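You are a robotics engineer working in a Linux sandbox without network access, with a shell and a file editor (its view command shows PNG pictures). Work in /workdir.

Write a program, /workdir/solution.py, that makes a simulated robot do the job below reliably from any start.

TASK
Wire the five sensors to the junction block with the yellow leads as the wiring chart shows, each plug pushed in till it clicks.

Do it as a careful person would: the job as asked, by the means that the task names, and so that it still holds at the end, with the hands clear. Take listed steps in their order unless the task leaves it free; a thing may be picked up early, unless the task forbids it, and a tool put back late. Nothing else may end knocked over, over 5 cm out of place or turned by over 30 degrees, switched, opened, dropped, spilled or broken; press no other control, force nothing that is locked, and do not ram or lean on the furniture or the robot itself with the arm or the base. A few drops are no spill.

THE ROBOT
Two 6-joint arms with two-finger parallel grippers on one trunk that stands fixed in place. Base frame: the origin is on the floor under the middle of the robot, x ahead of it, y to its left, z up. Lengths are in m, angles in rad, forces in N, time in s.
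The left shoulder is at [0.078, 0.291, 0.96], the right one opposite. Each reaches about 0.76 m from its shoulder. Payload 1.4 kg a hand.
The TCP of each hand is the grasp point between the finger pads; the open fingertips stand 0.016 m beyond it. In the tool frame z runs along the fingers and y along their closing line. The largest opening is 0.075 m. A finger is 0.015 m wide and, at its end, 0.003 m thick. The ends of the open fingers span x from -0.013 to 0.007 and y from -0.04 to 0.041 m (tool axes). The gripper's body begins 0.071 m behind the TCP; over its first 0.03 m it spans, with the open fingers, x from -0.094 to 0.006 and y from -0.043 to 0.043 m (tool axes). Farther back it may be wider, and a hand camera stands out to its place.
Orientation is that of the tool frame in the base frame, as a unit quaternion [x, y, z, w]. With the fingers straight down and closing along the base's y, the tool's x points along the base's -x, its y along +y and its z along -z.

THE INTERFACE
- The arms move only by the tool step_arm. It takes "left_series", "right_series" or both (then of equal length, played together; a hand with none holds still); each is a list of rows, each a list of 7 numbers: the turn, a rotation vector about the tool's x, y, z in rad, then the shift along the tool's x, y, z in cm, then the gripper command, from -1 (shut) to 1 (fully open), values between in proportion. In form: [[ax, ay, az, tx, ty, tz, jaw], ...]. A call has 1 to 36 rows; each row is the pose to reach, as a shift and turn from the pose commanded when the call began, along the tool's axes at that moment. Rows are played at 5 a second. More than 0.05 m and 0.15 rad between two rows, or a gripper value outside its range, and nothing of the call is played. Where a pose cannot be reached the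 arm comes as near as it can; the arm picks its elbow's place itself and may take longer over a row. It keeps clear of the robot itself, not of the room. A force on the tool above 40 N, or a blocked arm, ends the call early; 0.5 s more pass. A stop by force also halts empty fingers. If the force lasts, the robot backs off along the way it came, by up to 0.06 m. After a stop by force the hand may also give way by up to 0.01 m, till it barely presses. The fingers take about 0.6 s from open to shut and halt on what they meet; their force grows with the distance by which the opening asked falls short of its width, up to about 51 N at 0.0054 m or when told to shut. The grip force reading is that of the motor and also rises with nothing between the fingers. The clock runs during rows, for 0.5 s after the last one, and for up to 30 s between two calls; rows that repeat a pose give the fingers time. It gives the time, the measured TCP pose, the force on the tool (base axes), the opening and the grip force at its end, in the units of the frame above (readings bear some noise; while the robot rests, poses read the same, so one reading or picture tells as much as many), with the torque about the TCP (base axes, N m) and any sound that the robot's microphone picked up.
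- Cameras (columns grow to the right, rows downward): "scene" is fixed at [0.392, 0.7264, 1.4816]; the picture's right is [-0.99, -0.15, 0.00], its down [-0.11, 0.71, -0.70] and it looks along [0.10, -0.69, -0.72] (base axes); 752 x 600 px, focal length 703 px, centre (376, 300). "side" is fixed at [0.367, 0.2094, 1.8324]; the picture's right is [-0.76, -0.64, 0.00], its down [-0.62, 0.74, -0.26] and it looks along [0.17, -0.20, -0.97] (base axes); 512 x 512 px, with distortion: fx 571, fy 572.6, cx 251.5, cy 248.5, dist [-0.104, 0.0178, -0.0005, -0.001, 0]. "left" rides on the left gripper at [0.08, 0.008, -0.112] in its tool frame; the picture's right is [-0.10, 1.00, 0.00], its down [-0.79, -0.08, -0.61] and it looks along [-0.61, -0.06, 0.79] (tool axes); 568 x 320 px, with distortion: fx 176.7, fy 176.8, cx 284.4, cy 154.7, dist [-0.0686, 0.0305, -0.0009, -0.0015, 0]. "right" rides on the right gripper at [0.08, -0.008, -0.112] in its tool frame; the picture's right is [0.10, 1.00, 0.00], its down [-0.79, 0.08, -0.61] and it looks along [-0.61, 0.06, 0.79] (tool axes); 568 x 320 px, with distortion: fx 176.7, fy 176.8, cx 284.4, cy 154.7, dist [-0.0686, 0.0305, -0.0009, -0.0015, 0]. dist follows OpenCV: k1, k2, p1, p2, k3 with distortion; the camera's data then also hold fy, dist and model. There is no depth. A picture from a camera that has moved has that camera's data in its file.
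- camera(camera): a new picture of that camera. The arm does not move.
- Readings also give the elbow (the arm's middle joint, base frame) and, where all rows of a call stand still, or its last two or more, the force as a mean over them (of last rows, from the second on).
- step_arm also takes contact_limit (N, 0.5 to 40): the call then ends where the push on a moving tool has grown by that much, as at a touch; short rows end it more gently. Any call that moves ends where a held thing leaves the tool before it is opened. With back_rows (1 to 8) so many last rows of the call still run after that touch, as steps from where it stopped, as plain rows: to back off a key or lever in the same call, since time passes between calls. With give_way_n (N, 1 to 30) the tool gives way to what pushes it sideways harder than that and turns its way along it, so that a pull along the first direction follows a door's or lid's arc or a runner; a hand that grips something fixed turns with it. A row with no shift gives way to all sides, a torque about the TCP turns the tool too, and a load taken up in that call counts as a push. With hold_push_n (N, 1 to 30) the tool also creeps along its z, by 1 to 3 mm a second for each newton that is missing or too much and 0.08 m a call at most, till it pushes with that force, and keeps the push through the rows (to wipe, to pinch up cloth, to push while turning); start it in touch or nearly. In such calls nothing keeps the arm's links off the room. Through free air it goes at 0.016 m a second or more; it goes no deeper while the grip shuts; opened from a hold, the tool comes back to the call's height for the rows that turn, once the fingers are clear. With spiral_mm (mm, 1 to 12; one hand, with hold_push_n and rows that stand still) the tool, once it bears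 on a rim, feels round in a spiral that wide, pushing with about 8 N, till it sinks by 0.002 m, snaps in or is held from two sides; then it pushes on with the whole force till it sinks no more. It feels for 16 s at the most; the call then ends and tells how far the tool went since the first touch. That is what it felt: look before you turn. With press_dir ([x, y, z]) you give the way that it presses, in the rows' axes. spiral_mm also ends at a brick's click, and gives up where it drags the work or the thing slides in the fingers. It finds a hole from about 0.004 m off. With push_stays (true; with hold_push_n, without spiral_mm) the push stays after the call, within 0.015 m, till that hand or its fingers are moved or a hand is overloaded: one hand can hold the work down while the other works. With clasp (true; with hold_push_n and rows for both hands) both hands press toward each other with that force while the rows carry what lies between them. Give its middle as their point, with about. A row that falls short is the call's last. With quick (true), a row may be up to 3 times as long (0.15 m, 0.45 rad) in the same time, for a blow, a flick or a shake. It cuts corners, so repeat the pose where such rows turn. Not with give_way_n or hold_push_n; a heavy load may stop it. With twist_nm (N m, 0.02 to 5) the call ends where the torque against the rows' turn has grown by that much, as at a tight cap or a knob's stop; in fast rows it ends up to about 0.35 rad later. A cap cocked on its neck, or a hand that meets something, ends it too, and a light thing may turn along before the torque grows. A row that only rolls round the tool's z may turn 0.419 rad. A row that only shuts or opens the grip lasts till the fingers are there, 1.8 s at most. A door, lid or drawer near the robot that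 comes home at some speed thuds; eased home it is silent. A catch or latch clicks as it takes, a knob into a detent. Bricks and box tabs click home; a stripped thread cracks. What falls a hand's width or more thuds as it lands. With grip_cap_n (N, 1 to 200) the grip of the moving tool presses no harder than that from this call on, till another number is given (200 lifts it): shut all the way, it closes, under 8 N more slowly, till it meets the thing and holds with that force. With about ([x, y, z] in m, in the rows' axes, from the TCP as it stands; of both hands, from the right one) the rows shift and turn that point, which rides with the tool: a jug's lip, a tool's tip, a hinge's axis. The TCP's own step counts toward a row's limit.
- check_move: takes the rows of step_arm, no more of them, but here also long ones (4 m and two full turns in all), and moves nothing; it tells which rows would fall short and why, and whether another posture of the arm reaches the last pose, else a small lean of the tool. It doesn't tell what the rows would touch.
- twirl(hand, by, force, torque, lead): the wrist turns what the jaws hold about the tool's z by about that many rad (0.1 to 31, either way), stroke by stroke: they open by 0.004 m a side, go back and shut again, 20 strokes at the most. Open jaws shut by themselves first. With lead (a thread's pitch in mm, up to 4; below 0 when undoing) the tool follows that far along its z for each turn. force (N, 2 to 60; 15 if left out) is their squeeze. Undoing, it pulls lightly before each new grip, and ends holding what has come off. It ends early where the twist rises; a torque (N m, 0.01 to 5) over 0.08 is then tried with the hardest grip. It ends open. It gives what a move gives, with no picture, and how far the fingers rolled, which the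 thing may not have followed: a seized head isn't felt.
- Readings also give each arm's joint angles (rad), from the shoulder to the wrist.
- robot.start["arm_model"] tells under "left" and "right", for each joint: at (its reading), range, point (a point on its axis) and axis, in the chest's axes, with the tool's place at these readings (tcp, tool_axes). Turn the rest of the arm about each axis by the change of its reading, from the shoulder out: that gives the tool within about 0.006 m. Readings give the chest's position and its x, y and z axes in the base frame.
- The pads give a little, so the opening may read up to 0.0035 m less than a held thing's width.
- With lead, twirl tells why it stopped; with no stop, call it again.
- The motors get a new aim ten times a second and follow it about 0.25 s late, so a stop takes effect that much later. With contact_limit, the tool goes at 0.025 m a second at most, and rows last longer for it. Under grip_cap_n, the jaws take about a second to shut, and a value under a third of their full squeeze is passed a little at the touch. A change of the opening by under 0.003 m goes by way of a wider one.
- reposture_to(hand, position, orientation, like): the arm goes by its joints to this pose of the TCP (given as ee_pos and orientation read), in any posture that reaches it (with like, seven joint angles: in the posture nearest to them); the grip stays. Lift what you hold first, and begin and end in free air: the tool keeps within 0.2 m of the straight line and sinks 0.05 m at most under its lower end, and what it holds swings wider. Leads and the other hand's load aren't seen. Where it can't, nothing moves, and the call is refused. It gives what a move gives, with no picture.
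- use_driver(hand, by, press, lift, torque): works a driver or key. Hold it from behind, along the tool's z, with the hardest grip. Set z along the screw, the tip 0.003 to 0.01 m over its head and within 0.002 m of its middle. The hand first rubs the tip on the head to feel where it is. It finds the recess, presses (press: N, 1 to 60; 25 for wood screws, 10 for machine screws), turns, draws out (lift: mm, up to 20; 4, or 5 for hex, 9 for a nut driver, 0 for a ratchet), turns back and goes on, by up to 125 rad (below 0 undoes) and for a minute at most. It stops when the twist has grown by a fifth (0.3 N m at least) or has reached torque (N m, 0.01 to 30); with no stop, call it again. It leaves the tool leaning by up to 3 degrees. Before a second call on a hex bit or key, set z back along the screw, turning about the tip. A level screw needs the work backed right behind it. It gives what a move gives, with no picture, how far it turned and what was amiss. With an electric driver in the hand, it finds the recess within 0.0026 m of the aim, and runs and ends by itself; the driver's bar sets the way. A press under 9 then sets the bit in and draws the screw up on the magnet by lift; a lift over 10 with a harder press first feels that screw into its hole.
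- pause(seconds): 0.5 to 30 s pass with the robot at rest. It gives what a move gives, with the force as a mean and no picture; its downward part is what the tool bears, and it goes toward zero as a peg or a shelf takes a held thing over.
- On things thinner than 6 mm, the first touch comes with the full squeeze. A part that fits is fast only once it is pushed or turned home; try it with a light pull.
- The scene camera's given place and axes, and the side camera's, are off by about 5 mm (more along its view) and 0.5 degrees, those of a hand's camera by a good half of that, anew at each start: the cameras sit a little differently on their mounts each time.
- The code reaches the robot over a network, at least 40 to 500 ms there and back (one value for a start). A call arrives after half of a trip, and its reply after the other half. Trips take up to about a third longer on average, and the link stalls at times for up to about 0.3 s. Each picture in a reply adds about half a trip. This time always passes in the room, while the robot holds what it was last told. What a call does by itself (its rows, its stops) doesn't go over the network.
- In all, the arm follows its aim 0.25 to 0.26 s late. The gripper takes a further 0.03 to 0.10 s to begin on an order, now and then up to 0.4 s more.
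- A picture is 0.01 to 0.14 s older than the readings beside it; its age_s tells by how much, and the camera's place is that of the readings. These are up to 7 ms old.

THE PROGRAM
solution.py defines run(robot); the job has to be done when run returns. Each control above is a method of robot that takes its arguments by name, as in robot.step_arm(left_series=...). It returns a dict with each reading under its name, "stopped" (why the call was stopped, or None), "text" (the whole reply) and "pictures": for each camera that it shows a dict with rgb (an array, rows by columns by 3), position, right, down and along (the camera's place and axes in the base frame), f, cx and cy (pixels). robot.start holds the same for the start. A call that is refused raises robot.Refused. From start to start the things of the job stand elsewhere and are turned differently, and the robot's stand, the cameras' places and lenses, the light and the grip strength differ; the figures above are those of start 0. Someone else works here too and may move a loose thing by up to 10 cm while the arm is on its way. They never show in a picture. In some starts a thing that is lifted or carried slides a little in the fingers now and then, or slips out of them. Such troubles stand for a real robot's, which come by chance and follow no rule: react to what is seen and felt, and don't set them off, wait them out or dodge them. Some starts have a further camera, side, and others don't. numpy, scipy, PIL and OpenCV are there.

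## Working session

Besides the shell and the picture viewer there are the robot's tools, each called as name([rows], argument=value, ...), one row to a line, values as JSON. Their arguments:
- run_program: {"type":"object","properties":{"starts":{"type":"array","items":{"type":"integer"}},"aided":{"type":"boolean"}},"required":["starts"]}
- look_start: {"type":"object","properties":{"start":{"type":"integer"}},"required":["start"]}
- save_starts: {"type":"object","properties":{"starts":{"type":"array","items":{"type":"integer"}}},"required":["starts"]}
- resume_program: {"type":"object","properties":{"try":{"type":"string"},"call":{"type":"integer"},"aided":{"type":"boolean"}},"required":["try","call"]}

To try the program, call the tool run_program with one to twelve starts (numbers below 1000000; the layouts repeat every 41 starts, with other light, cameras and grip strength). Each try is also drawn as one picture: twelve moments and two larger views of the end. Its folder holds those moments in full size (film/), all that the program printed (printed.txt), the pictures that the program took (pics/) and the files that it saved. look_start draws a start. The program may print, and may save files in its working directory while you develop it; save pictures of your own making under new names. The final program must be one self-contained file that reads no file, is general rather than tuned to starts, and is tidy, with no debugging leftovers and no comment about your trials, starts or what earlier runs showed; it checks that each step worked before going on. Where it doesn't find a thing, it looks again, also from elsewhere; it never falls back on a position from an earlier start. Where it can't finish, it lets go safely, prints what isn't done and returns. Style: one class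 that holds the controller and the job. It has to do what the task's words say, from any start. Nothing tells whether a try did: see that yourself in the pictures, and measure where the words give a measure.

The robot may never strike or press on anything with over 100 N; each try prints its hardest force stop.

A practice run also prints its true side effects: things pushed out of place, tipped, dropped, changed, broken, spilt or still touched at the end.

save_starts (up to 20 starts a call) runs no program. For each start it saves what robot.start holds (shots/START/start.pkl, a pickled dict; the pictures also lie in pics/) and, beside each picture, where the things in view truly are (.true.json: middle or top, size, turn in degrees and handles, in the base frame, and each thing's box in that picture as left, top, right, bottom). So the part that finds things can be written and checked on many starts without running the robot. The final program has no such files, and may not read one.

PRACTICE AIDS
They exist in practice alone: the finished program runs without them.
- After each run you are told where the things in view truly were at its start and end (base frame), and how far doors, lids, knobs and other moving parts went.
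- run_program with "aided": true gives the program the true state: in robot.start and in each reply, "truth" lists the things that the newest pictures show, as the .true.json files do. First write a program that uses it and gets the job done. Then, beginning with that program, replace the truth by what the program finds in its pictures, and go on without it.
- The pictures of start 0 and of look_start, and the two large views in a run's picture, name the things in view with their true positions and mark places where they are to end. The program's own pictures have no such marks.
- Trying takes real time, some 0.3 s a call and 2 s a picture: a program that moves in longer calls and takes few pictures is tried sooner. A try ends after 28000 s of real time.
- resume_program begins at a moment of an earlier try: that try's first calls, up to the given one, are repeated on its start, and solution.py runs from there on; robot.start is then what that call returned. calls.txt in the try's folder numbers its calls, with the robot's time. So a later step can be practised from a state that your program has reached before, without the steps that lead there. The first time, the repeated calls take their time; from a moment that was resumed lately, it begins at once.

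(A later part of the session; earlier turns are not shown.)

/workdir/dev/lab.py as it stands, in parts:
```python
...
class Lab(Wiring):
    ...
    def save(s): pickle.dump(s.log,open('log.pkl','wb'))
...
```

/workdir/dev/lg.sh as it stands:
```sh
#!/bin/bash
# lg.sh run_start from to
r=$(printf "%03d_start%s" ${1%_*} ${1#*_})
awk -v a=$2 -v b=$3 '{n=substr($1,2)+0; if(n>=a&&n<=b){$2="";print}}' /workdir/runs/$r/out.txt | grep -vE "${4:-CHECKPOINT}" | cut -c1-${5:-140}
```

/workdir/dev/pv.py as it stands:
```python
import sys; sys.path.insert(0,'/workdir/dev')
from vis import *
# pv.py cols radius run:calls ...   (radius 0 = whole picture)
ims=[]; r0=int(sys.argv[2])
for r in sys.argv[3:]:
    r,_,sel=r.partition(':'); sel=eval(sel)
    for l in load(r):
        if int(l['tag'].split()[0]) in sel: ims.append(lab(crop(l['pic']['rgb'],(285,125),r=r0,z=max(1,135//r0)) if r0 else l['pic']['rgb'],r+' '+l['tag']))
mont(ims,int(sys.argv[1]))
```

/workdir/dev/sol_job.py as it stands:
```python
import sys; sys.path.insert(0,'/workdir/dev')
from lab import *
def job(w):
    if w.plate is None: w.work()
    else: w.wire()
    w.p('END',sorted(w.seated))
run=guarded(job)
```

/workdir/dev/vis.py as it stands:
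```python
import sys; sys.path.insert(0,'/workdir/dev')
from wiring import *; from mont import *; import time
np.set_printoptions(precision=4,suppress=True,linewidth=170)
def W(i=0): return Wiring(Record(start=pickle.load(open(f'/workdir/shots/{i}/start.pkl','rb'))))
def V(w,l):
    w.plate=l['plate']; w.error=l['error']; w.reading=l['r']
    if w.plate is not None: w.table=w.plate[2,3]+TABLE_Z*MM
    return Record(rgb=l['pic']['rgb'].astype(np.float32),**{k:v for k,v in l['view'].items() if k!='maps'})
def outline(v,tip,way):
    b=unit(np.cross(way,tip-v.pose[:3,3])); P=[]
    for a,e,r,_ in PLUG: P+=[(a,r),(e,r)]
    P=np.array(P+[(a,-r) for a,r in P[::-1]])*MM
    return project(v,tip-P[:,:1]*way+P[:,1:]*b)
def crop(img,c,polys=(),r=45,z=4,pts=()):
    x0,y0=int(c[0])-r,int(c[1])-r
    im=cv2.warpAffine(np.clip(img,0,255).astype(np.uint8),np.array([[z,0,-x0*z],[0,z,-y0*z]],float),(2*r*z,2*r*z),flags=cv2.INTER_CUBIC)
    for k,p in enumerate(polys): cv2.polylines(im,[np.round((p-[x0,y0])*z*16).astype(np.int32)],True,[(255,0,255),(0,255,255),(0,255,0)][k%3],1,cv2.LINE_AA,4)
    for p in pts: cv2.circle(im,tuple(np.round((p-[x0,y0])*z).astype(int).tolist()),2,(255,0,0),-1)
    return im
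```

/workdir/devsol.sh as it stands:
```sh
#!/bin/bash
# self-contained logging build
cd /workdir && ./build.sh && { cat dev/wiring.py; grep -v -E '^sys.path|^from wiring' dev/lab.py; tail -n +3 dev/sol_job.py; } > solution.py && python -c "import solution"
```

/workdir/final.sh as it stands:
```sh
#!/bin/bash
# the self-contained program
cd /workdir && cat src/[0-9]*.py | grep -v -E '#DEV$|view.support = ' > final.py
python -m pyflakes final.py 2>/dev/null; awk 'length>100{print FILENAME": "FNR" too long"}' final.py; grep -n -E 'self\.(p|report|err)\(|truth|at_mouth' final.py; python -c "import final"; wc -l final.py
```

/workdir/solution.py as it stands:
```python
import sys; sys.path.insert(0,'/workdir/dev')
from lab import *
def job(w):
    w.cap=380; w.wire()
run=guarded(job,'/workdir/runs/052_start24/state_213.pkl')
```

```bash
cd /workdir; dev/lg.sh 56_24 200 500 "CHECK|pick fit|landed|gentle|File|over est|look"
```

```text
[214  survey 1 UNSURE margin 0 1s
[224  survey 5 UNSURE 30,234:m0.34l3 FALSE 30,234 margin 11 3s
[224  REPLUG [ 0.0302 0.2345 -0.0195] 'left' 3
[231  around [-1.8 1.8 1.6] [ 0.1 -0.2 0. ] [ 0.2 -0.1 1.5]
[232  gripped 0.0124 [-2. 1.9 1.2] [ 0.1 -0.1 0.1] [-1.6 0.56 2.61]
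[233  press -9 [-1.2 1. -8.1] [-3. 1. -7.6]
[234  press -15 [-0.6 0.8 -6.6] [ -2. -0.2 -10.6]
[235  >> step_arm heard: pop
[235  press -16 [ 30.5 -17.3 37.7] [-1.6 0.7 0. ]
[236  hoist [ 0.085 0.34 -0.0255]
[236  CLEAR 0.0
[281  drawn est [12. 0. 41.8] 23 0 tilt 44 err [2.3 0.4 2.4] tilt 44 at [165. 372. 382.]
[285  again est [12. -0.3 42.5] 22 0.28 tilt 1 err [-0.6 0.1 0.6] tilt 0 at [ -1. -42. 29.]
[293  touch est [12. 0. 41.8] 23 0 tilt 0 err [-0.8 -1.2 0.8] tilt 1 at [ 1. -43. 22.]
[294  press 4 [-0.5 0. -0.5] [-0.3 -0.3 4. ]
[295  press 9 [-1.1 0.4 -1.3] [-1.1 -0.5 9. ]
[296  press 15 [-3.9 2. -6.5] [-0.6 0. 11.5]
[297  >> step_arm heard: snap
[297  press 16 [ -4.2 2. -10. ] [-3. -0.5 14.6]
[298  press 19 [ -4.4 1.1 -10.9] [ 1.5 0. 19. ]
[303  survey 1 sure margin 13 1s
[303  PLUG 6 [ 0.1576 0.3523 -0.0255] [0.2249 0.9744 0. ] ('left', (0.0), 0.35, (0.0))
[309  survey 1 sure margin 7 1s
[309  PLUG 6 [ 0.1576 0.3522 -0.0255] [0.2304 0.9731 0. ] ('left', (0.0), 0.35, (0.0))
[325  survey 5 UNSURE margin 4 4s
[325  SHIFT [ 0.1577 0.3522 -0.0255] left (yaw=(3.141592653589793), tilt=-0.3, lean=(0.13), back=0.028, radius=0.0065, toe=0.0018, cost=(0.4
[334  shut 0.0127 35.1 [ 1. -1. 0.6] [ 0.1 -0.2 -0.2]
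[342  survey 1 sure margin 32 1s
[342  PLUG 6 [ 0.0819 0.379 -0.0255] [-0.2435 0.9699 0. ] ('left', (0.0), 0.35, (0.0))
[354  shut 0.0124 29.8 [-0.6 0.6 0.1] [ 0.1 0.2 -0.2]
[355  lifted est [30.3 0. 21.6] 70 0 tilt 90 err [ 1.1 -0.2 1.5] tilt 89 at [ 82. 377. 1.]
[356  seen est [31.7 1.2 22. ] 70 0.35 tilt 90 err [ 0.1 -1.3 0.7] tilt 89 at [ 82. 377. 1.]
[356  pivot plan (5, 0, 0.38)
[370  pivot 5.0 [18.1 10.1 6. 4.2 2.5 0.5 -4. -3.7] 5.4
[372  flat est [11.7 1.2 42.7] 22 0 tilt 1 err [-2.9 -2.2 3.1] tilt 1 at [ 26. 303. 1.]
[375  walled est [11.9 -0.2 45.9] 24 0.25 tilt 4 err [-0.3 -0.5 -0.8] tilt 3 at [ 31. 303. 35.]
[379  again est [12.4 -0.6 45.3] 25 0.25 tilt 1 err [-0.2 -0.1 -0.1] tilt 1 at [ 2. 234. 39.]
[383  touch est [11.9 -0.2 45.9] 24 0.25 tilt 0 err [ 0.4 0. -1. ] tilt 1 at [ 2. 235. 30.]
[384  press 4 [-0.5 -0.1 -2.9] [-2. 0.6 2.9]
[385  press 9 [-1.5 1.6 -5.4] [-2.2 -1.2 5.4]
[386  press 15 [-2.7 2. -6.5] [ 1.6 -0.1 9.4]
[387  >> step_arm heard: snap
[387  press 16 [ -2.5 0.6 -11.2] [-2.6 -0.4 14. ]
[388  press 19 [ -3. 2.1 -12.2] [ 0.8 0.4 18.6]
[392  Traceback (most recent call last):
```

```bash
cd /workdir && ./devsol.sh && cp -r src src_bak_057 && ./final.sh
```

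```text
final.py: 1134 too long
final.py: 1138 too long
final.py: 1143 too long
final.py: 1344 too long
final.py: 1784 too long
2185 final.py
```

run_program(starts=[26,27,28,29,30,31,32,33])

```text
start 26: the program ran to its end; ended at 1378 s after 979 calls; force stops 0; side effects: none; picture: runs/057_start26/film.png
truly, at the start (base frame, m): sensor lead middle [0.394, 0.094, 0.743]; sensor plug middle [0.405, 0.371, 0.747], turned -1.0 degrees; sensor plug middle [0.383, -0.183, 0.747], turned -2.0 degrees; sensor lead middle [0.418, -0.147, 0.743]; sensor plug middle [0.44, 0.129, 0.747], turned -4.0 degrees; sensor plug middle [0.395, -0.423, 0.747], turned -4.0 degrees; sensor lead middle [0.471, -0.024, 0.743]; sensor plug middle [0.473, 0.253, 0.747], turned 1.0 degrees; sensor plug middle [0.47, -0.302, 0.747], turned 0.0 degrees; sensor lead middle [0.516, -0.135, 0.743]; sensor plug middle [0.501, 0.142, 0.747], turned 4.0 degrees; sensor plug middle [0.532, -0.411, 0.747], turned 7.0 degrees; sensor lead middle [0.594, -0.035, 0.745]; sensor plug middle [0.641, 0.238, 0.747], turned -10.0 degrees; sensor plug middle [0.538, -0.307, 0.747], turned 169.0 degrees; wiring chart middle [0.701, -0.098, 0.873], turned -85.0 degrees
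truly, at the end (base frame, m): sensor lead middle [0.356, -0.071, 0.803]; sensor plug middle [0.314, -0.094, 0.785], turned 0.0 degrees; sensor plug middle [0.316, -0.195, 0.793], turned 102.0 degrees; sensor lead middle [0.386, 0.056, 0.816]; sensor plug middle [0.316, 0.225, 0.793], turned -180.0 degrees; sensor plug middle [0.314, -0.052, 0.785], turned 134.0 degrees; sensor lead middle [0.397, -0.141, 0.862]; sensor plug middle [0.314, -0.01, 0.785], turned -46.0 degrees; sensor plug middle [0.317, -0.285, 0.793], turned -59.0 degrees; sensor lead middle [0.396, 0.163, 0.863]; sensor plug middle [0.316, 0.295, 0.793], turned -135.0 degrees; sensor plug middle [0.314, 0.032, 0.785], turned -112.0 degrees; sensor lead middle [0.35, 0.117, 0.819]; sensor plug middle [0.316, 0.155, 0.793], turned 90.0 degrees; sensor plug middle [0.314, 0.074, 0.785], turned -135.0 degrees; foot bush middle [0.297, -0.558, 0.755], turned 180.0 degrees
All five sensors are wired.

start 27: the program ran to its end; ended at 1405 s after 852 calls; force stops 0; side effects: none; picture: runs/057_start27/film.png
truly, at the start (base frame, m): sensor lead middle [0.521, 0.077, 0.743]; sensor plug middle [0.519, 0.354, 0.747], turned 2.0 degrees; sensor plug middle [0.526, -0.201, 0.747], turned 5.0 degrees; sensor lead middle [0.599, 0.093, 0.743]; sensor plug middle [0.603, 0.369, 0.747], turned -1.0 degrees; sensor plug middle [0.586, -0.182, 0.747], turned 2.0 degrees; sensor lead middle [0.551, 0.107, 0.746]; sensor plug middle [0.571, 0.364, 0.747], turned 151.0 degrees; sensor plug middle [0.626, -0.153, 0.747], turned 10.0 degrees; sensor lead middle [0.638, -0.077, 0.743]; sensor plug middle [0.642, 0.2, 0.747], turned 2.0 degrees; sensor plug middle [0.634, -0.355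, 0.747], turned 1.0 degrees; sensor lead middle [0.68, 0.079, 0.743]; sensor plug middle [0.672, 0.356, 0.747], turned 3.0 degrees; sensor plug middle [0.688, -0.198, 0.747], turned 2.0 degrees; foot bush middle [0.447, -0.558, 0.755], turned 180.0 degrees
truly, at the end (base frame, m): sensor lead middle [0.537, 0.098, 0.793]; sensor plug middle [0.466, 0.155, 0.793], turned -90.0 degrees; sensor plug middle [0.464, 0.074, 0.785], turned 180.0 degrees; sensor lead middle [0.541, -0.109, 0.799]; sensor plug middle [0.464, -0.094, 0.785], turned 0.0 degrees; sensor plug middle [0.466, -0.195, 0.793], turned 0.0 degrees; sensor lead middle [0.531, 0.063, 0.798]; sensor plug middle [0.466, 0.225, 0.793], turned -90.0 degrees; sensor plug middle [0.464, -0.052, 0.785], turned -180.0 degrees; sensor lead middle [0.543, -0.12, 0.822]; sensor plug middle [0.464, -0.01, 0.785], turned 0.0 degrees; sensor plug middle [0.466, -0.285, 0.793], turned -90.0 degrees; sensor lead middle [0.532, 0.12, 0.829]; sensor plug middle [0.466, 0.295, 0.793], turned -135.0 degrees; sensor plug middle [0.465, 0.032, 0.786], turned -180.0 degrees; pump cover middle [0.15, 0.815, 0.747], turned -5.0 degrees
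All five sensors are wired.

start 28: the program ran to its end; ended at 2639 s after 1796 calls; force stops 0; side effects: none; picture: runs/057_start28/film.png
truly, at the start (base frame, m): sensor lead middle [0.434, -0.04, 0.747]; sensor plug middle [0.404, 0.232, 0.747], turned -161.0 degrees; sensor plug middle [0.437, -0.316, 0.747], turned 5.0 degrees; sensor lead middle [0.415, 0.063, 0.745]; sensor plug middle [0.369, 0.335, 0.747], turned -175.0 degrees; sensor plug middle [0.468, -0.207, 0.747], turned 0.0 degrees; sensor lead middle [0.456, 0.035, 0.746]; sensor plug middle [0.47, 0.312, 0.747], turned 178.0 degrees; sensor plug middle [0.409, -0.236, 0.747], turned -24.0 degrees; sensor lead middle [0.505, -0.041, 0.745]; sensor plug middle [0.54, 0.232, 0.747], turned 180.0 degrees; sensor plug middle [0.499, -0.315, 0.747], turned 7.0 degrees; sensor lead middle [0.498, 0.13, 0.743]; sensor plug middle [0.455, 0.403, 0.747], turned 11.0 degrees; sensor plug middle [0.558, -0.139, 0.747], turned 11.0 degrees; spacer sleeve middle [0.342, -0.508, 0.767], turned 180.0 degrees
truly, at the end (base frame, m): sensor lead middle [0.332, 0.084, 0.839]; sensor plug middle [0.316, 0.205, 0.793], turned 178.0 degrees; sensor plug middle [0.315, 0.123, 0.786], turned -143.0 degrees; sensor lead middle [0.338, -0.005, 0.815]; sensor plug middle [0.314, -0.044, 0.785], turned -43.0 degrees; sensor plug middle [0.316, -0.145, 0.793], turned -34.0 degrees; sensor lead middle [0.398, 0.132, 0.774]; sensor plug middle [0.529, 0.348, 0.747], turned 163.0 degrees; sensor plug middle [0.314, -0.003, 0.785], turned -13.0 degrees; sensor lead middle [0.382, -0.119, 0.792]; sensor plug middle [0.314, 0.04, 0.785], turned 145.0 degrees; sensor plug middle [0.316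, -0.235, 0.793], turned 92.0 degrees; sensor lead middle [0.421, 0.188, 0.781]; sensor plug middle [0.316, 0.275, 0.793], turned -135.0 degrees; sensor plug middle [0.562, 0.022, 0.747], turned -169.0 degrees; foot bush middle [0.297, -0.553, 0.755], turned 180.0 degrees
Traceback (most recent call last):
  File "solution.py", line 2336, in run
    try: f(w)
         ~^^^
  File "solution.py", line 2342, in job
    if w.plate is None: w.work()
                        ~~~~~~^^
  File "solution.py", line 2227, in work
    self.wire()
    ~~~~~~~~~^^
  File "solution.py", line 2202, in wire
    while self.plug_all() and self.tugged and rounds < 3:
          ~~~~~~~~~~~~~^^
  File "solution.py", line 2194, in plug_all
    views = self.inspect()
  File "solution.py", line 2278, in inspect
    if s.calls>getattr(s,'cap',1700): raise TimeoutError('call cap')
                                      ^^^^^^^^^^^^^^^^^^^^^^^^^^^^^^
TimeoutError: call cap

start 29: the program ran to its end; ended at 1445 s after 825 calls; force stops 0; side effects: none; picture: runs/057_start29/film.png
truly, at the start (base frame, m): sensor lead middle [0.342, 0.08, 0.743]; sensor plug middle [0.35, 0.357, 0.747], turned -1.0 degrees; sensor plug middle [0.334, -0.197, 0.747], turned -1.0 degrees; sensor lead middle [0.352, -0.088, 0.743]; sensor plug middle [0.373, 0.189, 0.747], turned -3.0 degrees; sensor plug middle [0.331, -0.364, 0.747], turned -4.0 degrees; sensor lead middle [0.445, 0.123, 0.743]; sensor plug middle [0.474, 0.389, 0.747], turned 3.0 degrees; sensor plug middle [0.42, -0.141, 0.747], turned 20.0 degrees; sensor lead middle [0.442, 0.148, 0.744]; sensor plug middle [0.421, 0.424, 0.747], turned -177.0 degrees; sensor plug middle [0.469, -0.127, 0.747], turned 1.0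 degrees; sensor lead middle [0.532, 0.095, 0.743]; sensor plug middle [0.549, 0.372, 0.747], turned -3.0 degrees; sensor plug middle [0.515, -0.181, 0.747], turned -3.0 degrees; spacer sleeve middle [0.292, -0.508, 0.767], turned 180.0 degrees
truly, at the end (base frame, m): sensor lead middle [0.354, -0.081, 0.829]; sensor plug middle [0.264, -0.044, 0.785], turned -57.0 degrees; sensor plug middle [0.266, -0.145, 0.793], turned -12.0 degrees; sensor lead middle [0.345, 0.137, 0.822]; sensor plug middle [0.266, 0.275, 0.793], turned -146.0 degrees; sensor plug middle [0.264, -0.002, 0.785], turned -100.0 degrees; sensor lead middle [0.337, 0.212, 0.879]; sensor plug middle [0.265, 0.345, 0.793], turned -113.0 degrees; sensor plug middle [0.264, 0.082, 0.785], turned -112.0 degrees; sensor lead middle [0.335, -0.075, 0.831]; sensor plug middle [0.264, 0.04, 0.785], turned -81.0 degrees; sensor plug middle [0.266, -0.235, 0.793], turned 24.0 degrees; sensor lead middle [0.354, 0.163, 0.809]; sensor plug middle [0.267, 0.205, 0.793], turned -90.0 degrees; sensor plug middle [0.264, 0.124, 0.785], turned -112.0 degrees; foot bush middle [0.247, -0.553, 0.755], turned 180.0 degrees
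All five sensors are wired.

start 30: the program ran to its end; ended at 2342 s after 1564 calls; force stops 1, the hardest at 40 N; side effects: none; picture: runs/057_start30/film.png
truly, at the start (base frame, m): sensor lead middle [0.564, -0.101, 0.744]; sensor plug middle [0.529, 0.173, 0.747], turned -104.0 degrees; sensor plug middle [0.582, -0.377, 0.747], turned 5.0 degrees; sensor lead middle [0.623, 0.057, 0.743]; sensor plug middle [0.663, 0.331, 0.747], turned -7.0 degrees; sensor plug middle [0.584, -0.218, 0.747], turned -8.0 degrees; sensor lead middle [0.552, 0.091, 0.743]; sensor plug middle [0.583, 0.365, 0.747], turned -6.0 degrees; sensor plug middle [0.514, -0.183, 0.747], turned -5.0 degrees; sensor lead middle [0.694, 0.073, 0.743]; sensor plug middle [0.707, 0.344, 0.747], turned 12.0 degrees; sensor plug middle [0.669, -0.201, 0.747], turned -8.0 degrees; sensor lead middle [0.731, -0.015, 0.745]; sensor plug middle [0.668, 0.254, 0.747], turned 6.0 degrees; sensor plug middle [0.776, -0.288, 0.747], turned -172.0 degrees; foot bush middle [0.447, -0.558, 0.755], turned 180.0 degrees
truly, at the end (base frame, m): sensor lead middle [0.526, 0.051, 0.798]; sensor plug middle [0.466, 0.155, 0.793], turned -180.0 degrees; sensor plug middle [0.463, 0.074, 0.785], turned 179.0 degrees; sensor lead middle [0.546, 0.086, 0.807]; sensor plug middle [0.466, 0.225, 0.793], turned -45.0 degrees; sensor plug middle [0.464, -0.052, 0.785], turned -180.0 degrees; sensor lead middle [0.52, -0.084, 0.79]; sensor plug middle [0.464, -0.094, 0.785], turned 0.0 degrees; sensor plug middle [0.466, -0.195, 0.793], turned 136.0 degrees; sensor lead middle [0.5, -0.078, 0.792]; sensor plug middle [0.595, -0.14, 0.751], turned 147.0 degrees; sensor plug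 middle [0.464, 0.032, 0.785], turned -137.0 degrees; sensor lead middle [0.606, -0.356, 0.746]; sensor plug middle [0.516, -0.158, 0.747], turned 176.0 degrees; sensor plug middle [0.826, -0.348, 0.747], turned 121.0 degrees; pump cover middle [0.15, 0.815, 0.747], turned -5.0 degrees
Not plugged in: port 3, the blue sensor, the green sensor.

start 31: the program ran to its end; ended at 1321 s after 673 calls; force stops 0; side effects: none; picture: runs/057_start31/film.png
truly, at the start (base frame, m): sensor lead middle [0.334, 0.115, 0.743]; sensor plug middle [0.345, 0.392, 0.747], turned -1.0 degrees; sensor plug middle [0.324, -0.163, 0.747], turned -2.0 degrees; sensor lead middle [0.379, -0.093, 0.743]; sensor plug middle [0.374, 0.184, 0.747], turned 2.0 degrees; sensor plug middle [0.385, -0.37, 0.747], turned 2.0 degrees; sensor lead middle [0.4, -0.003, 0.743]; sensor plug middle [0.404, 0.274, 0.747], turned 0.0 degrees; sensor plug middle [0.397, -0.28, 0.747], turned 0.0 degrees; sensor lead middle [0.46, -0.035, 0.743]; sensor plug middle [0.45, 0.242, 0.747], turned 3.0 degrees; sensor plug middle [0.47, -0.312, 0.747], turned 2.0 degrees; sensor lead middle [0.485, 0.191, 0.743]; sensor plug middle [0.457, 0.467, 0.747], turned 7.0 degrees; sensor plug middle [0.513, -0.085, 0.747], turned 6.0 degrees; spacer sleeve middle [0.292, -0.508, 0.767], turned 180.0 degrees
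truly, at the end (base frame, m): sensor lead middle [0.343, -0.072, 0.803]; sensor plug middle [0.264, -0.044, 0.785], turned -57.0 degrees; sensor plug middle [0.267, -0.145, 0.793], turned 0.0 degrees; sensor lead middle [0.335, -0.104, 0.799]; sensor plug middle [0.264, 0.04, 0.785], turned -80.0 degrees; sensor plug middle [0.266, -0.235, 0.793], turned -146.0 degrees; sensor lead middle [0.31, 0.123, 0.839]; sensor plug middle [0.266, 0.205, 0.793], turned -180.0 degrees; sensor plug middle [0.263, 0.124, 0.785], turned -101.0 degrees; sensor lead middle [0.349, 0.153, 0.835]; sensor plug middle [0.266, 0.275, 0.793], turned -56.0 degrees; sensor plug middle [0.264, -0.002, 0.785], turned -100.0 degrees; sensor lead middle [0.345, 0.197, 0.854]; sensor plug middle [0.266, 0.345, 0.793], turned -102.0 degrees; sensor plug middle [0.264, 0.082, 0.785], turned -180.0 degrees; foot bush middle [0.247, -0.508, 0.755], turned 180.0 degrees
All five sensors are wired.

start 32: the program ran to its end; ended at 1183 s after 783 calls; force stops 0; side effects: none; picture: runs/057_start32/film.png
truly, at the start (base frame, m): sensor lead middle [0.471, 0.017, 0.743]; sensor plug middle [0.472, 0.294, 0.747], turned 1.0 degrees; sensor plug middle [0.469, -0.26, 0.747], turned 0.0 degrees; sensor lead middle [0.546, 0.022, 0.743]; sensor plug middle [0.549, 0.299, 0.747], turned 0.0 degrees; sensor plug middle [0.543, -0.256, 0.747], turned 0.0 degrees; sensor lead middle [0.508, -0.056, 0.743]; sensor plug middle [0.524, 0.221, 0.747], turned -2.0 degrees; sensor plug middle [0.493, -0.333, 0.747], turned -3.0 degrees; sensor lead middle [0.643, -0.133, 0.744]; sensor plug middle [0.598, 0.137, 0.747], turned 20.0 degrees; sensor plug middle [0.609, -0.4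, 0.747], turned -20.0 degrees; sensor lead middle [0.624, -0.086, 0.743]; sensor plug middle [0.629, 0.164, 0.747], turned -160.0 degrees; sensor plug middle [0.576, -0.346, 0.747], turned 8.0 degrees; foot bush middle [0.397, -0.608, 0.755], turned 180.0 degrees
truly, at the end (base frame, m): sensor lead middle [0.466, 0.009, 0.811]; sensor plug middle [0.416, 0.105, 0.793], turned -90.0 degrees; sensor plug middle [0.413, 0.024, 0.785], turned 179.0 degrees; sensor lead middle [0.499, 0.102, 0.81]; sensor plug middle [0.417, 0.245, 0.793], turned -90.0 degrees; sensor plug middle [0.414, -0.018, 0.785], turned 180.0 degrees; sensor lead middle [0.497, 0.037, 0.815]; sensor plug middle [0.416, 0.175, 0.793], turned -1.0 degrees; sensor plug middle [0.414, -0.102, 0.785], turned 180.0 degrees; sensor lead middle [0.495, -0.188, 0.856]; sensor plug middle [0.414, -0.06, 0.785], turned -90.0 degrees; sensor plug middle [0.417, -0.335, 0.793], turned -47.0 degrees; sensor lead middle [0.505, -0.163, 0.839]; sensor plug middle [0.415, -0.144, 0.785], turned 0.0 degrees; sensor plug middle [0.416, -0.245, 0.793], turned -46.0 degrees; pump cover middle [0.1, 0.765, 0.747], turned -5.0 degrees
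All five sensors are wired.

start 33: the program ran to its end; ended at 1199 s after 672 calls; force stops 0; side effects: none; picture: runs/057_start33/film.png
truly, at the start (base frame, m): sensor lead middle [0.437, -0.066, 0.743]; sensor plug middle [0.424, 0.21, 0.747], turned 14.0 degrees; sensor plug middle [0.428, -0.343, 0.747], turned 2.0 degrees; sensor lead middle [0.457, 0.151, 0.743]; sensor plug middle [0.43, 0.426, 0.747], turned 11.0 degrees; sensor plug middle [0.444, -0.124, 0.747], turned -6.0 degrees; sensor lead middle [0.5, 0.067, 0.744]; sensor plug middle [0.482, 0.344, 0.747], turned -1.0 degrees; sensor plug middle [0.515, -0.209, 0.747], turned -17.0 degrees; sensor lead middle [0.524, -0.013, 0.743]; sensor plug middle [0.569, 0.26, 0.747], turned -12.0 degrees; sensor plug middle [0.467, -0.284, 0.747], turned -15.0 degrees; sensor lead middle [0.629, 0.148, 0.743]; sensor plug middle [0.629, 0.425, 0.747], turned 1.0 degrees; sensor plug middle [0.63, -0.129, 0.747], turned 0.0 degrees; foot bush middle [0.347, -0.508, 0.755], turned 180.0 degrees
truly, at the end (base frame, m): sensor lead middle [0.417, 0.109, 0.803]; sensor plug middle [0.367, 0.205, 0.793], turned -179.0 degrees; sensor plug middle [0.363, 0.124, 0.785], turned 180.0 degrees; sensor lead middle [0.451, 0.14, 0.85]; sensor plug middle [0.367, 0.275, 0.793], turned 0.0 degrees; sensor plug middle [0.365, -0.002, 0.785], turned 180.0 degrees; sensor lead middle [0.443, 0.208, 0.875]; sensor plug middle [0.367, 0.345, 0.793], turned -66.0 degrees; sensor plug middle [0.364, 0.082, 0.785], turned -180.0 degrees; sensor lead middle [0.444, -0.089, 0.866]; sensor plug middle [0.364, -0.044, 0.785], turned 0.0 degrees; sensor plug middle [0.366, -0.145, 0.793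], turned -113.0 degrees; sensor lead middle [0.451, -0.086, 0.858]; sensor plug middle [0.365, 0.04, 0.785], turned 12.0 degrees; sensor plug middle [0.367, -0.235, 0.793], turned -135.0 degrees; foot bush middle [0.347, -0.553, 0.755], turned 180.0 degrees
All five sensors are wired.
```

```bash
cd /workdir; python dev/sm.py 57 | grep -vE '^[0-9]+ P[0-9][lr] -?[0-9]+,-?[0-9]+ o1[0-9.]+( c)? v[-0-9.]+ p OK( c)?$' | cut -c1-170
```

```text
== 057_start26
 FREE o12.9 freed
390 P7l 99,252 o12.2 v-2.9 p OK FAINT
438 P4l 91,382 o12.3 v-3.4 p OK FAINT
495 P8r 78,-196 o12.5 v-2.4 p OK FAINT
540 P3r 83,-408 o12.5 v-4.3 p OK FAINT
593 P6l 139,174 o12.3 c v-3.7 p OK FAINT
658 P2l 160,261 high o7.7 c FAINT
688 P2l 164,257 high o8.7 c FAINT
728 S- 166,264 o12.3 c FAINT
761 P2l 170,306 o12.5 v-3.6 p OK FAINT
808 P9r 158,-200 o12.5 c v-1.6 p OK FAINT
870 P1r 221,-396 o12.3 v-4. p OK FAINT
927 P5l 199,196 o12.5 v-6.2 p OK FAINT [979 1378s
== 057_start27
87 P7l 66,382 high o12.2 v-3. p OK
321 P6l 104,281 high o12.2 c v-1. p OK
393 S- 179,203 o12.8 {heard: thud} LEFT R
535 S- 224,-185 o12.8 c
566 P1r 86,-196 o12.2 c v0.5 c p OK
642 P5l 206,249 o12.8 c v-2.4 p OK AGAIN c AGAIN c AGAIN c AGAIN c AGAIN c AGAIN c [852 1404s
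== 057_start28
141 REHANGl 314,-359 o12.3 c
210 P0l 76,-15
264 P9r 75,-17 high o12.9 c c
314 P9r 170,-211 o12.3 v-3.6 p p HALFIN
409 S- 63,-315 o13.0 c
498 P0r 123,-350 o12.2 c v-1.6 p OK R
635 P3r 93,-242 high LEFT o7.2 c
668 P3r 93,-240 o12.3 c v-1.6 p R p p OK
769 P6l 157,277 o12.2 c SHED1 TRAPPED
842 S- 181,281 o12.3
870 REPLUGl 172,342 {heard: pop} c p OK
963 P6l 132,326 o12.2 c v-5.5 p LEFT HALFIN
1056 REPLUGl 135,250 {heard: pop} c p OK
1150 REPLUGl 267,251 {heard: pop} c
1220 P3l 117,260 o13.0
1250 P3l 194,296
1269 S- 196,296 o12.2
1300 P3l 135,343 o12.2 v-1.2 p p p p p OK
1424 S- 137,234 o12.9 c
1527 P1l 208,17 o12.9 v-7.3 p R c p R c p R c p R R R R c p c p R c p R c !if s.calls>getattr(s,'cap',1700): raise TimeoutError('call cap') !TimeoutError: call cap 

== 057_start29
 FREE o12.6 freed
196 P4l 86,314 o12.4 c v-1.7 p p OK
380 P6l 115,180 high o8.4 c
474 P2l 209,348
483 P2l 211,344
502 S- 157,378 o12.4
523 P2l 108,385 c
544 P2l 110,379 o12.4 v-0.8 p p OK
728 P5l 218,361
736 P5l 220,358
754 S- 221,357 o12.4
775 P5l 177,386 o12.4 v-2.6 p OK [825 1445s
== 057_start30
373 S- 244,354 {stopped in row 3 (left hand): the force on the tool passed i}
382 S- 255,350 o12.5
402 P2l 79,315 c
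423 P2l 80,314 c
454 S- 80,314 c
485 REHANGr 80,313 o13.0 c
614 S- 130,-327 o12.5 c
645 S- 138,-36 o12.5 c c
690 S- 130,-116 o12.5 c c
736 S- 141,-98
743 S- 138,-99 o12.3 c c
788 S- 137,-113 o12.5 c c
832 S- 130,-100 o12.5 c c
877 S- 132,-101 c
899 S- 127,-107 c
929 S- 131,-106 o12.5 c c
974 S- 120,-139 o13.0 c c
1018 S- 105,-134 o12.5 c c
1062 S- 188,-153 o12.3 c c
1109 S- 90,-178 o13.2 c c
1153 S- 118,-136 o12.7 c c
1198 S- 91,-168 o8.3 c
1229 S- 127,-138 o13.2 c c
1276 S- 108,-156 c
1296 S- 108,-156 o13.0 c c
1340 S- 169,-142 o12.3 c c
1385 S- 98,-177 o13.0 c c
1430 S- 178,-134 o13.0 c c
1473 S- 108,-166 o13.0 c c
1518 S- 154,-108 o12.5 c c [1564 2341s
== 057_start31
37 P4l 81,351 high o12.4 v-4.5 p p p OK
507 P1l 248,-118 o12.4 v-4.5 p p OK
578 P5l 190,421 FAINT
586 P5l 192,418
604 S- 191,416 o12.7
622 P5l 105,348
628 P5l 108,345 o12.4 v-1.9 p OK [673 1320s
== 057_start32
28 P0r 54,-200 high o12.4 v-3.2 p OK
181 P6l 112,304 c
202 P6l 113,304 c
233 S- 112,304 o12.2 c
265 P6l 83,378 high o8.6
462 S- 217,218 o12.2 c c
574 P8r 210,-187
582 S- 218,-183 o12.6
718 P9r 211,-336
726 P9r 213,-332 o12.6 v-2.9 p OK [783 1183s
== 057_start33
169 P6l 72,364
177 P6l 72,359
194 S- 72,359 o12.2
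333 P5l 123,335 o12.2 c v-2.3 p p OK
425 P4l 203,217
543 P2l 265,385
598 P9r 280,-200
604 S- 281,-202 o12.2
623 P9r 160,-337 o12.6 v-1.8 p OK [672 1199s
```

```bash
cd /workdir && python dev/sm.py 57 30 | head -16; dev/lg.sh 57_30 365 760 "CHECK|pick fit|landed|gentle|File|over est|look|press|est |CLEAR|pivot|shut" 130; cat dev/tv.py
```

```text
== 057_start30
30 P4l 118,375 o12.5 v-3.3 p OK
78 P8r 76,-175 o12.5 v-0.1 p OK
127 P0r 116,-359 o12.5 c v-0.3 p OK
196 P7l 89,154 o12.5 v-1.7 p OK
250 P3r 120,-200 o13.0 c v-4.2 p OK
311 P6l 193,310 o12.7 c v-5.1 p OK
373 S- 244,354 {stopped in row 3 (left hand): the force on the tool passed i}
382 S- 255,350 o12.5
402 P2l 79,315 c
423 P2l 80,314 c
454 S- 80,314 c
485 REHANGr 80,313 o13.0 c
552 P1r 119,-302 o12.5 c v-3.6 p OK
614 S- 130,-327 o12.5 c
645 S- 138,-36 o12.5 c c
[366  >> step_arm heard: snap
[373  survey 2 sure 2s
[373  SHIFT [ 0.2441 0.3536 -0.0255] left (yaw=(3.391592653589793), tilt=0, lean=(0.38), back=0.028, radius=0.0065, toe=-0.0, cost
[376  >> step_arm stopped in row 3 (left hand): the force on the tool passed its limit at 40 N (the readings are from after the st
[382  survey 2 sure 1s
[382  SHIFT [ 0.2549 0.3499 -0.0255] left (yaw=(3.391592653589793), tilt=0.4, lean=(0.38), back=0.017, radius=0.0065, toe=-0.00240
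[391  pushed [ 0. 0.9 -1.7] [-0. 0.2 0.3]
[402  survey 2 sure 2s
[402  PLUG 2 [ 0.0794 0.3154 -0.0255] [-0.5054 0.8629 0. ] ('left', (0.0), 0.12, (0.0))
[423  survey 2 sure 2s
[423  PLUG 2 [ 0.0798 0.3135 -0.0255] [-0.545 0.8385 0. ] ('left', (0.0), 0.12, (0.0))
[454  survey 6 sure 3s
[454  SHIFT [ 0.0797 0.3136 -0.0255] left (yaw=(0.0), tilt=0, lean=(0.0), back=0.017, radius=0.0065, toe=-0.0, cost=(0.0)) [ 0.085
[485  survey 6 sure 4s
[485  REHANG [ 0.0797 0.3133 -0.0255] 'right' [ 0.2033 -0.1834 -0.0255]
[495  pushed [-0.4 -0.4 -3.5] [-0.1 0.2 -0. ]
[498  hoist [ 0.085 -0.26 -0.0255]
[544  ASIDE [ 0.1079 -0.2923 -0.016 ] 0.013
[552  survey 2 sure 2s
[552  PLUG 1 [ 0.1186 -0.3023 -0.0255] [ 0.4519 -0.8921 0. ] ('right', (0.0), 0.35, (0.0))
[607  >> step_arm heard: snap
[614  survey 2 sure margin 23 2s
[614  SHIFT [ 0.1302 -0.3269 -0.0255] right (yaw=(3.141592653589793), tilt=-0.3, lean=(0.0), back=0.028, radius=0.0065, toe=0.0018
[645  survey 2 sure margin 20 2s
[645  SHIFT [ 0.1382 -0.0355 -0.0255] right (yaw=(2.891592653589793), tilt=-0.55, lean=(-0.13), back=0.017, radius=0.0065, toe=0.0
[690  survey 2 sure margin 22 1s
[690  SHIFT [ 0.1297 -0.1159 -0.0255] right (yaw=(0.0), tilt=0, lean=(0.13), back=0.036, radius=0.0065, toe=-0.0, cost=(0.195)) [ 
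[736  survey 2 sure margin 21 1s
[736  SHIFT [ 0.141 -0.0976 -0.0255] right (yaw=(0.0), tilt=0, lean=(0.13), back=0.028, radius=0.0065, toe=-0.0, cost=(0.195)) [ 0
[743  survey 2 sure margin 30 1s
[743  SHIFT [ 0.1376 -0.099 -0.0255] right (yaw=(3.141592653589793), tilt=-0.3, lean=(-0.13), back=0.017, radius=0.0065, toe=0.001
import sys; sys.path.insert(0,'/workdir/dev')
from vis import *
# tv.py cam cols run:calls  top-down montage of fixed-camera pictures
ims=[]
for r in sys.argv[3:]:
    r,_,sel=r.partition(':'); L=[l for l in load(r) if l['cam']==sys.argv[1] and l['plate'] is not None]; w=W(0)
    if not L: L=[l for l in load(r) if l['cam']=='scene' and l['plate'] is not None]
    if sel=='end': L=L[-1:]
    elif sel: sel=eval(sel); L=[l for l in L if int(l['tag'].split()[0]) in sel]
    for l in L:
        v=V(w,l); g=np.stack(np.meshgrid(np.arange(0.40,-0.10,-0.002),np.arange(0.48,-0.46,-0.002),[-0.03],indexing='ij'),-1)[:,:,0]
        ims.append(lab(sample(v.rgb,project(v,apply(w.plate,g))).astype(np.uint8),r+' '+l['tag']))
mont(ims,int(sys.argv[2]))
```

```bash
cd /workdir && python dev/tv.py scene 3 '57_30:[27,373,382,402,485]+list(range(550,790))' 57_30:end
```

```text
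(no output)
```

View /workdir/tmp/m.png

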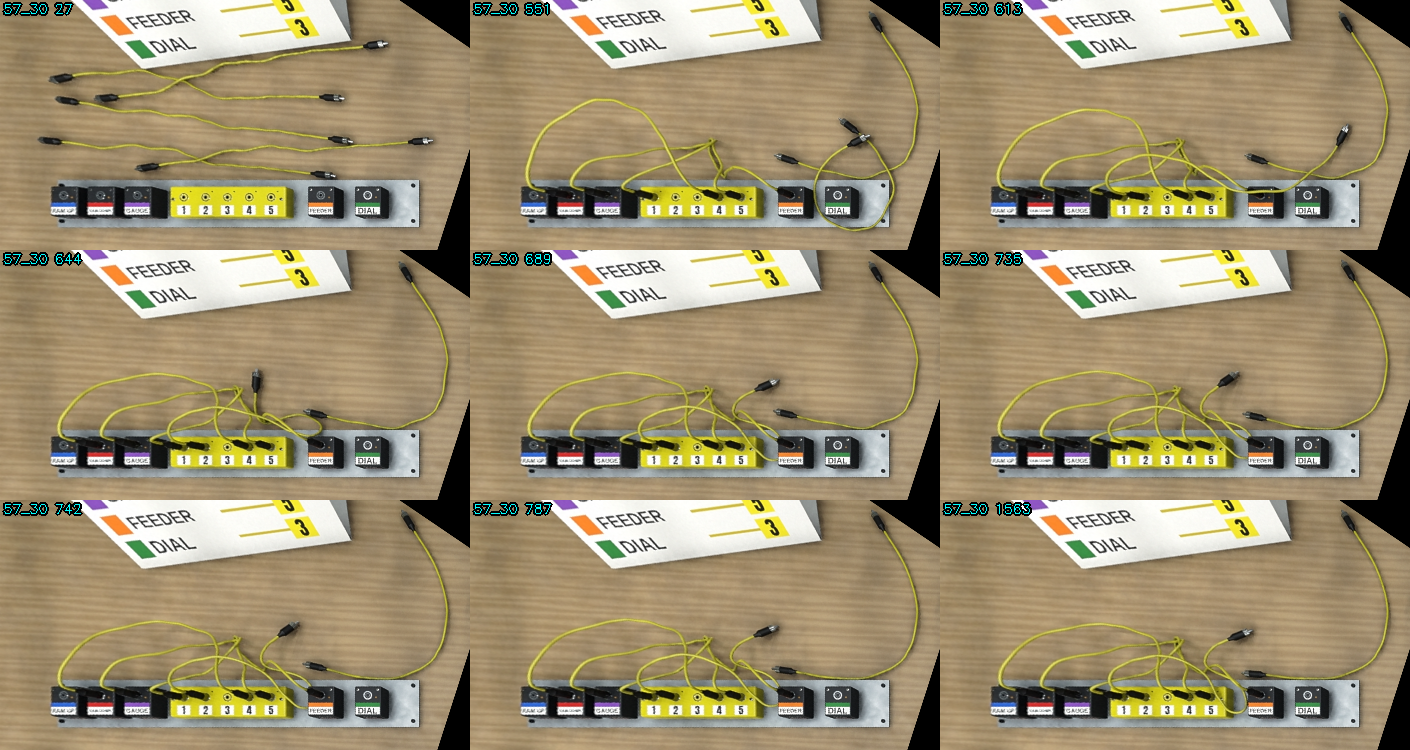

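```bash
cd /workdir && dev/lg.sh 57_30 373 382 CHECK 260; for x in "57_30 402 484" "57_32 181 240" "57_33 169 194" "57_29 474 501"; do dev/lg.sh $x "CHECK|survey|CLEAR" 110; done; python dev/pv.py 3 0 '57_30:[375,404,425]' '57_32:[183,185]' '57_33:[171,173]'
```

```text
[373  survey 2 sure 2s
[373  SHIFT [ 0.2441 0.3536 -0.0255] left (yaw=(3.391592653589793), tilt=0, lean=(0.38), back=0.028, radius=0.0065, toe=-0.0, cost=(0.9411059388817843)) [ 0.11 0.3 -0.0255] [0.2636 0.9646 0. ]
[375  look left False [0. 0.] [ 0. 0. -0.] [-0. 0. -0.]
[375  pick fit [ 0.2498 0.3515 -0.0255] [-0.1872 0.9823 0. ] 0.76
[376  >> step_arm stopped in row 3 (left hand): the force on the tool passed its limit at 40 N (the readings are from after the stop); the commanded pose is now the measured one
[379  look left False [0. 0.] [ 0. 0. -0.] [-0. 0. -0.]
[379  pick fit [ 0.2549 0.3499 -0.0255] [-0.1805 0.9836 0. ] 0.6222
[382  survey 2 sure 1s
[382  SHIFT [ 0.2549 0.3499 -0.0255] left (yaw=(3.391592653589793), tilt=0.4, lean=(0.38), back=0.017, radius=0.0065, toe=-0.0024000000000000002, cost=(1.3411059388817843)) [ 0.085 0.3 -0.0255] [0.0049 1. 0. ]
[402  PLUG 2 [ 0.0794 0.3154 -0.0255] [-0.5054 0.8629 0. ] ('left', (0.0), 0.12, (0.0))
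[404  pick fit [ 0.0798 0.3135 -0.0255] [-0.545 0.8385 0. ] 0.3573
[406  pick fit [ 0.0838 0.3175 -0.0255] [-0.7165 0.6976 0. ] 0.2108
[423  PLUG 2 [ 0.0798 0.3135 -0.0255] [-0.545 0.8385 0. ] ('left', (0.0), 0.12, (0.0))
[425  pick fit [ 0.0797 0.3136 -0.0255] [-0.5355 0.8445 0. ] 0.4112
[427  pick fit [ 0.0851 0.3167 -0.0255] [-0.7362 0.6768 0. ] 0.2088
[454  SHIFT [ 0.0797 0.3136 -0.0255] left (yaw=(0.0), tilt=0, lean=(0.0), back=0.017, radius=0.0065, toe=-0.0,
[456  pick fit [ 0.0797 0.3133 -0.0255] [-0.5032 0.8641 0. ] 0.3667
[458  pick fit [ 0.0852 0.3198 -0.0255] [-0.7927 0.6096 0. ] 0.2019
[181  PLUG 6 [ 0.1117 0.3035 -0.0255] [-0.1646 0.9864 0. ] ('left', (0.0), 0.35, (0.0))
[184  pick fit [ 0.1127 0.3042 -0.0255] [-0.2588 0.9659 0. ] 0.3676
[186  pick fit [ 0.1112 0.3061 -0.0255] [-0.1388 0.9903 0. ] 0.2489
[202  PLUG 6 [ 0.1127 0.3042 -0.0255] [-0.2588 0.9659 0. ] ('left', (0.0), 0.25, (0.0))
[205  pick fit [ 0.1117 0.3037 -0.0255] [-0.2102 0.9776 0. ] 0.3658
[207  pick fit [ 0.111 0.3032 -0.0255] [-0.0375 0.9993 0. ] 0.2357
[233  SHIFT [ 0.1117 0.3037 -0.0255] left (yaw=(0.0), tilt=0, lean=(0.0), back=0.036, radius=0.0065, toe=-0.0,
[235  pick fit [ 0.1123 0.3039 -0.0255] [-0.1922 0.9814 0. ] 0.5515
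[237  pick fit [ 0.1125 0.3035 -0.0255] [-0.1356 0.9908 0. ] 0.3233
[169  PLUG 6 [ 0.0721 0.3645 -0.0255] [-0.2288 0.9735 0. ] ('left', (0.0), 0.35, (0.0))
[172  pick fit [ 0.0716 0.3592 -0.0255] [-0.2442 0.9697 0. ] 0.3433
[174  pick fit [ 0.0727 0.3608 -0.0255] [-0.3016 0.9534 0. ] 0.2355
[177  PLUG 6 [ 0.0716 0.3592 -0.0255] [-0.2442 0.9697 0. ] ('left', (0.0), 0.35, (0.0))
[179  pick fit [ 0.0721 0.3593 -0.0255] [-0.2838 0.9589 0. ] 0.403
[181  pick fit [ 0.0739 0.3595 -0.0255] [-0.3615 0.9324 0. ] 0.2416
[194  SHIFT [ 0.0721 0.3593 -0.0255] left (yaw=(0.0), tilt=0, lean=(0.0), back=0.036, radius=0.0065, toe=-0.0,
[474  PLUG 2 [ 0.2092 0.3484 -0.0255] [-0.1504 0.9886 0. ] ('left', (0.0), 0.35, (0.0))
[477  pick fit [ 0.2114 0.3437 -0.0255] [-0.1824 0.9832 0. ] 0.3207
[479  pick fit [ 0.2125 0.3439 -0.0255] [-0.2664 0.9639 0. ] 0.2046
[483  PLUG 2 [ 0.2114 0.3437 -0.0255] [-0.1824 0.9832 0. ] ('left', (0.0), 0.35, (0.0))
[486  pick fit [ 0.2116 0.3439 -0.0255] [-0.1489 0.9888 0. ] 0.3814
[488  pick fit [ 0.2103 0.3484 -0.0255] [-0.0139 0.9999 0. ] 0.235
```

View /workdir/tmp/m.png

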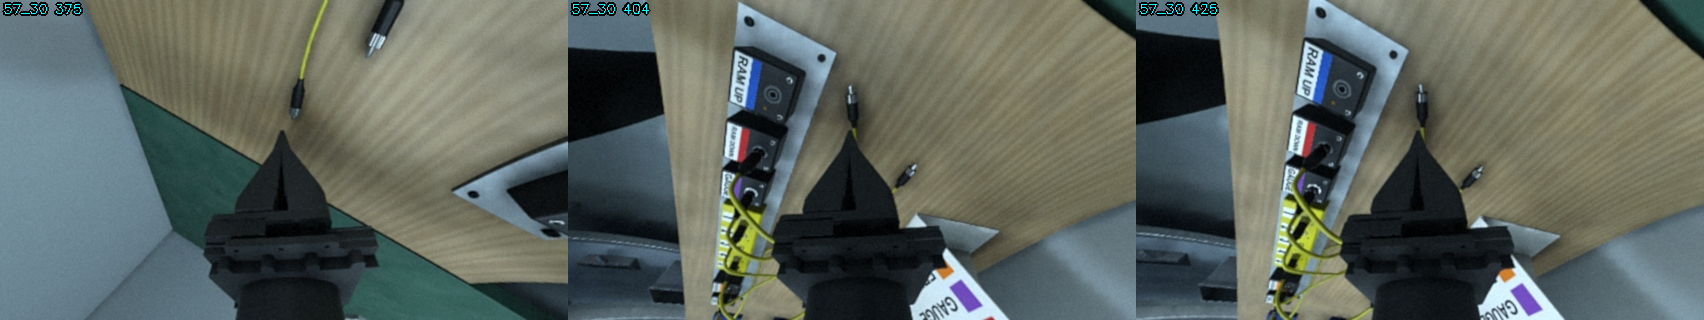

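```bash
cd /workdir && python dev/tv.py scene 4 '57_30:range(240,404)'; cp tmp/m.png tmp/m1.png; python dev/pv.py 3 0 '57_30:[379,384,386]'; python - <<'E'
from PIL import Image
a=Image.open('/workdir/tmp/m1.png'); b=Image.open('/workdir/tmp/m.png')
m=Image.new('RGB',(max(a.width,b.width),a.height+b.height)); m.paste(a,(0,0)); m.paste(b,(0,a.height)); m.save('/workdir/tmp/m.png')
E
sed -n 1,86p src/40_plug.py; sed -n 372,380p runs/057_start30/calls.txt | cut -c1-200
```

```text
    # ------------------------------------------------------ seeing plugs and leads

    def camera_in_hand(self, view):
        return view.mount @ nudge(self.error[view.name][MOUNT])

    def finger_mask(self, view):
        """1 where a view is free of its hand's fingers."""
        mask = np.ones(view.rgb.shape[:2], np.float32)
        if view.name in HANDS:
            for side in (1, -1):
                finger = project(view, (FINGER + [0, view.opening / 2, 0]) * [1, side, 1],
                                 self.camera_in_hand(view))
                cv2.fillConvexPoly(mask, cv2.convexHull(np.round(finger).astype(np.int32)), 0)
                mask[int(finger[3, 1]):, 160:-160] = 0
        return mask

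    def lead_maps(self, view):
        """How black, metallic and cable-yellow each pixel is against the wood, and if it counts."""
        if not hasattr(view, "maps"):
            rgb = view.rgb + 4
            r, g, b = np.moveaxis(rgb, 2, 0)
            wooden = (r > 1.15 * b) & (r < 2.3 * b) & (g < 0.97 * r) & (g > 0.65 * r) & (r > 60)
            wood = np.median(rgb[wooden], 0) if wooden.sum() > 500 else COLOURS["wood"]
            r, g, b = np.moveaxis(np.log(rgb / wood), 2, 0)
            cable = ramp(g - b, 0.1, 0.35) * ramp(g - r, 0, 0.07) * ramp(g, -1.6, -1.1)
            black = ramp(np.exp(g), 0.7, 0.3) * (1 - cable) * ramp(b - r, -0.15, 0.15)
            metal = ramp(b - r, 0.04, 0.25) * (1 - 0.6 * black)
            maps = np.dstack([black, metal, cable, np.ones_like(g)]).astype(np.float32)
            view.maps = blur(maps * self.finger_mask(view)[..., None], 0.5)
        return view.maps

    @staticmethod
    def plug_pattern():
        """Points in and around a plug: along, across, pixels further out; each map's weight."""
        rows = []
        for begin, end, radius, look in PLUG:
            count, weights = round((end - begin) / 2.2), np.r_[np.eye(3)[look], -0.5]
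            covered = 0.3 * np.eye(4)[CABLE] * (radius > 5)
            for along, side in itertools.product(
                    begin + (np.arange(count) + 0.5) * (end - begin) / count, (1, -1)):
                for share, out in ((0.75, 1.3), (0.25, 2.5)) if radius > 5 else ((0.35, 1.5),):
                    rows.append([along * MM, side * share * radius * MM, 0, *weights + covered])
                    rows.append([along * MM, side * radius * MM, side * out, *-weights])
        rows += [[along * MM, across * MM, 0, -0.5, -1, 0, 0.5]
                 for along in (-1.2, -3) for across in (-1, 0, 1)]
        rows = np.array(rows)
        return rows[:, :3].T, rows[:, 3:] / (0.5 * len(rows))

    def plug_score(self, view, tips, ways):
        """How well plugs with these tips, pointing these ways, match a view: 1 at best."""
        (along, across, out), weights = self.pattern
        rays = tips - view.pose[:3, 3]
        across = across + out * (rays @ view.pose[:3, 2:3]) / view.K[0, 0]
        points = (tips[:, None] - along[:, None] * ways[:, None]
                  + across[..., None] * unit(np.cross(ways, rays))[:, None])
        return (sample(self.lead_maps(view), project(view, points)) * weights).sum((1, 2))

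    @staticmethod
    def climb(score, spread, draws=1500):
        """The offsets within about this spread that maximise a score, and that score."""
        random = np.random.default_rng(0)
        tries = np.vstack([np.zeros(len(spread)), random.uniform(-1, 1, (draws, len(spread)))])
        for width in (0.15, 0.07, 0.03, 0.012, 0):
            values = score(tries * spread)
            best = tries[np.argsort(-values)[:8]]
            tries = np.vstack([best, np.repeat(best, 20, 0)
                               + width * random.normal(size=(160, len(spread)))])
        return best[0] * spread, values.max()

    def fit_plug(self, view, waist, way, reach, swing, draws=1500):
        """The lying plug that a view shows near this one."""
        def plugs(offsets):
            return waist + offsets * [1, 1, 0], turn(offsets * UP) @ way

        def score(offsets):
            waists, ways = plugs(offsets)
            return self.plug_score(view, waists + WAIST * ways, ways)

        offsets, match = self.climb(score, [reach, reach, swing], draws)
        waist, way = plugs(offsets)
        return Record(waist=waist, way=way, match=match)

    def fit_cable(self, view, waist, way, reach, swing, draws=1500):
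        """The stretch of lying cable that a view shows near this one."""
        cable = self.lead_maps(view)[..., CABLE].copy()
372 583.0 s camera
373 583.1 s camera
374 593.1 s step_arm
375 593.3 s camera
376 595.2 s step_arm
377 596.1 s reposture_to
378 596.9 s reposture_to
379 597.0 s camera
380 605.1 s step_arm
```

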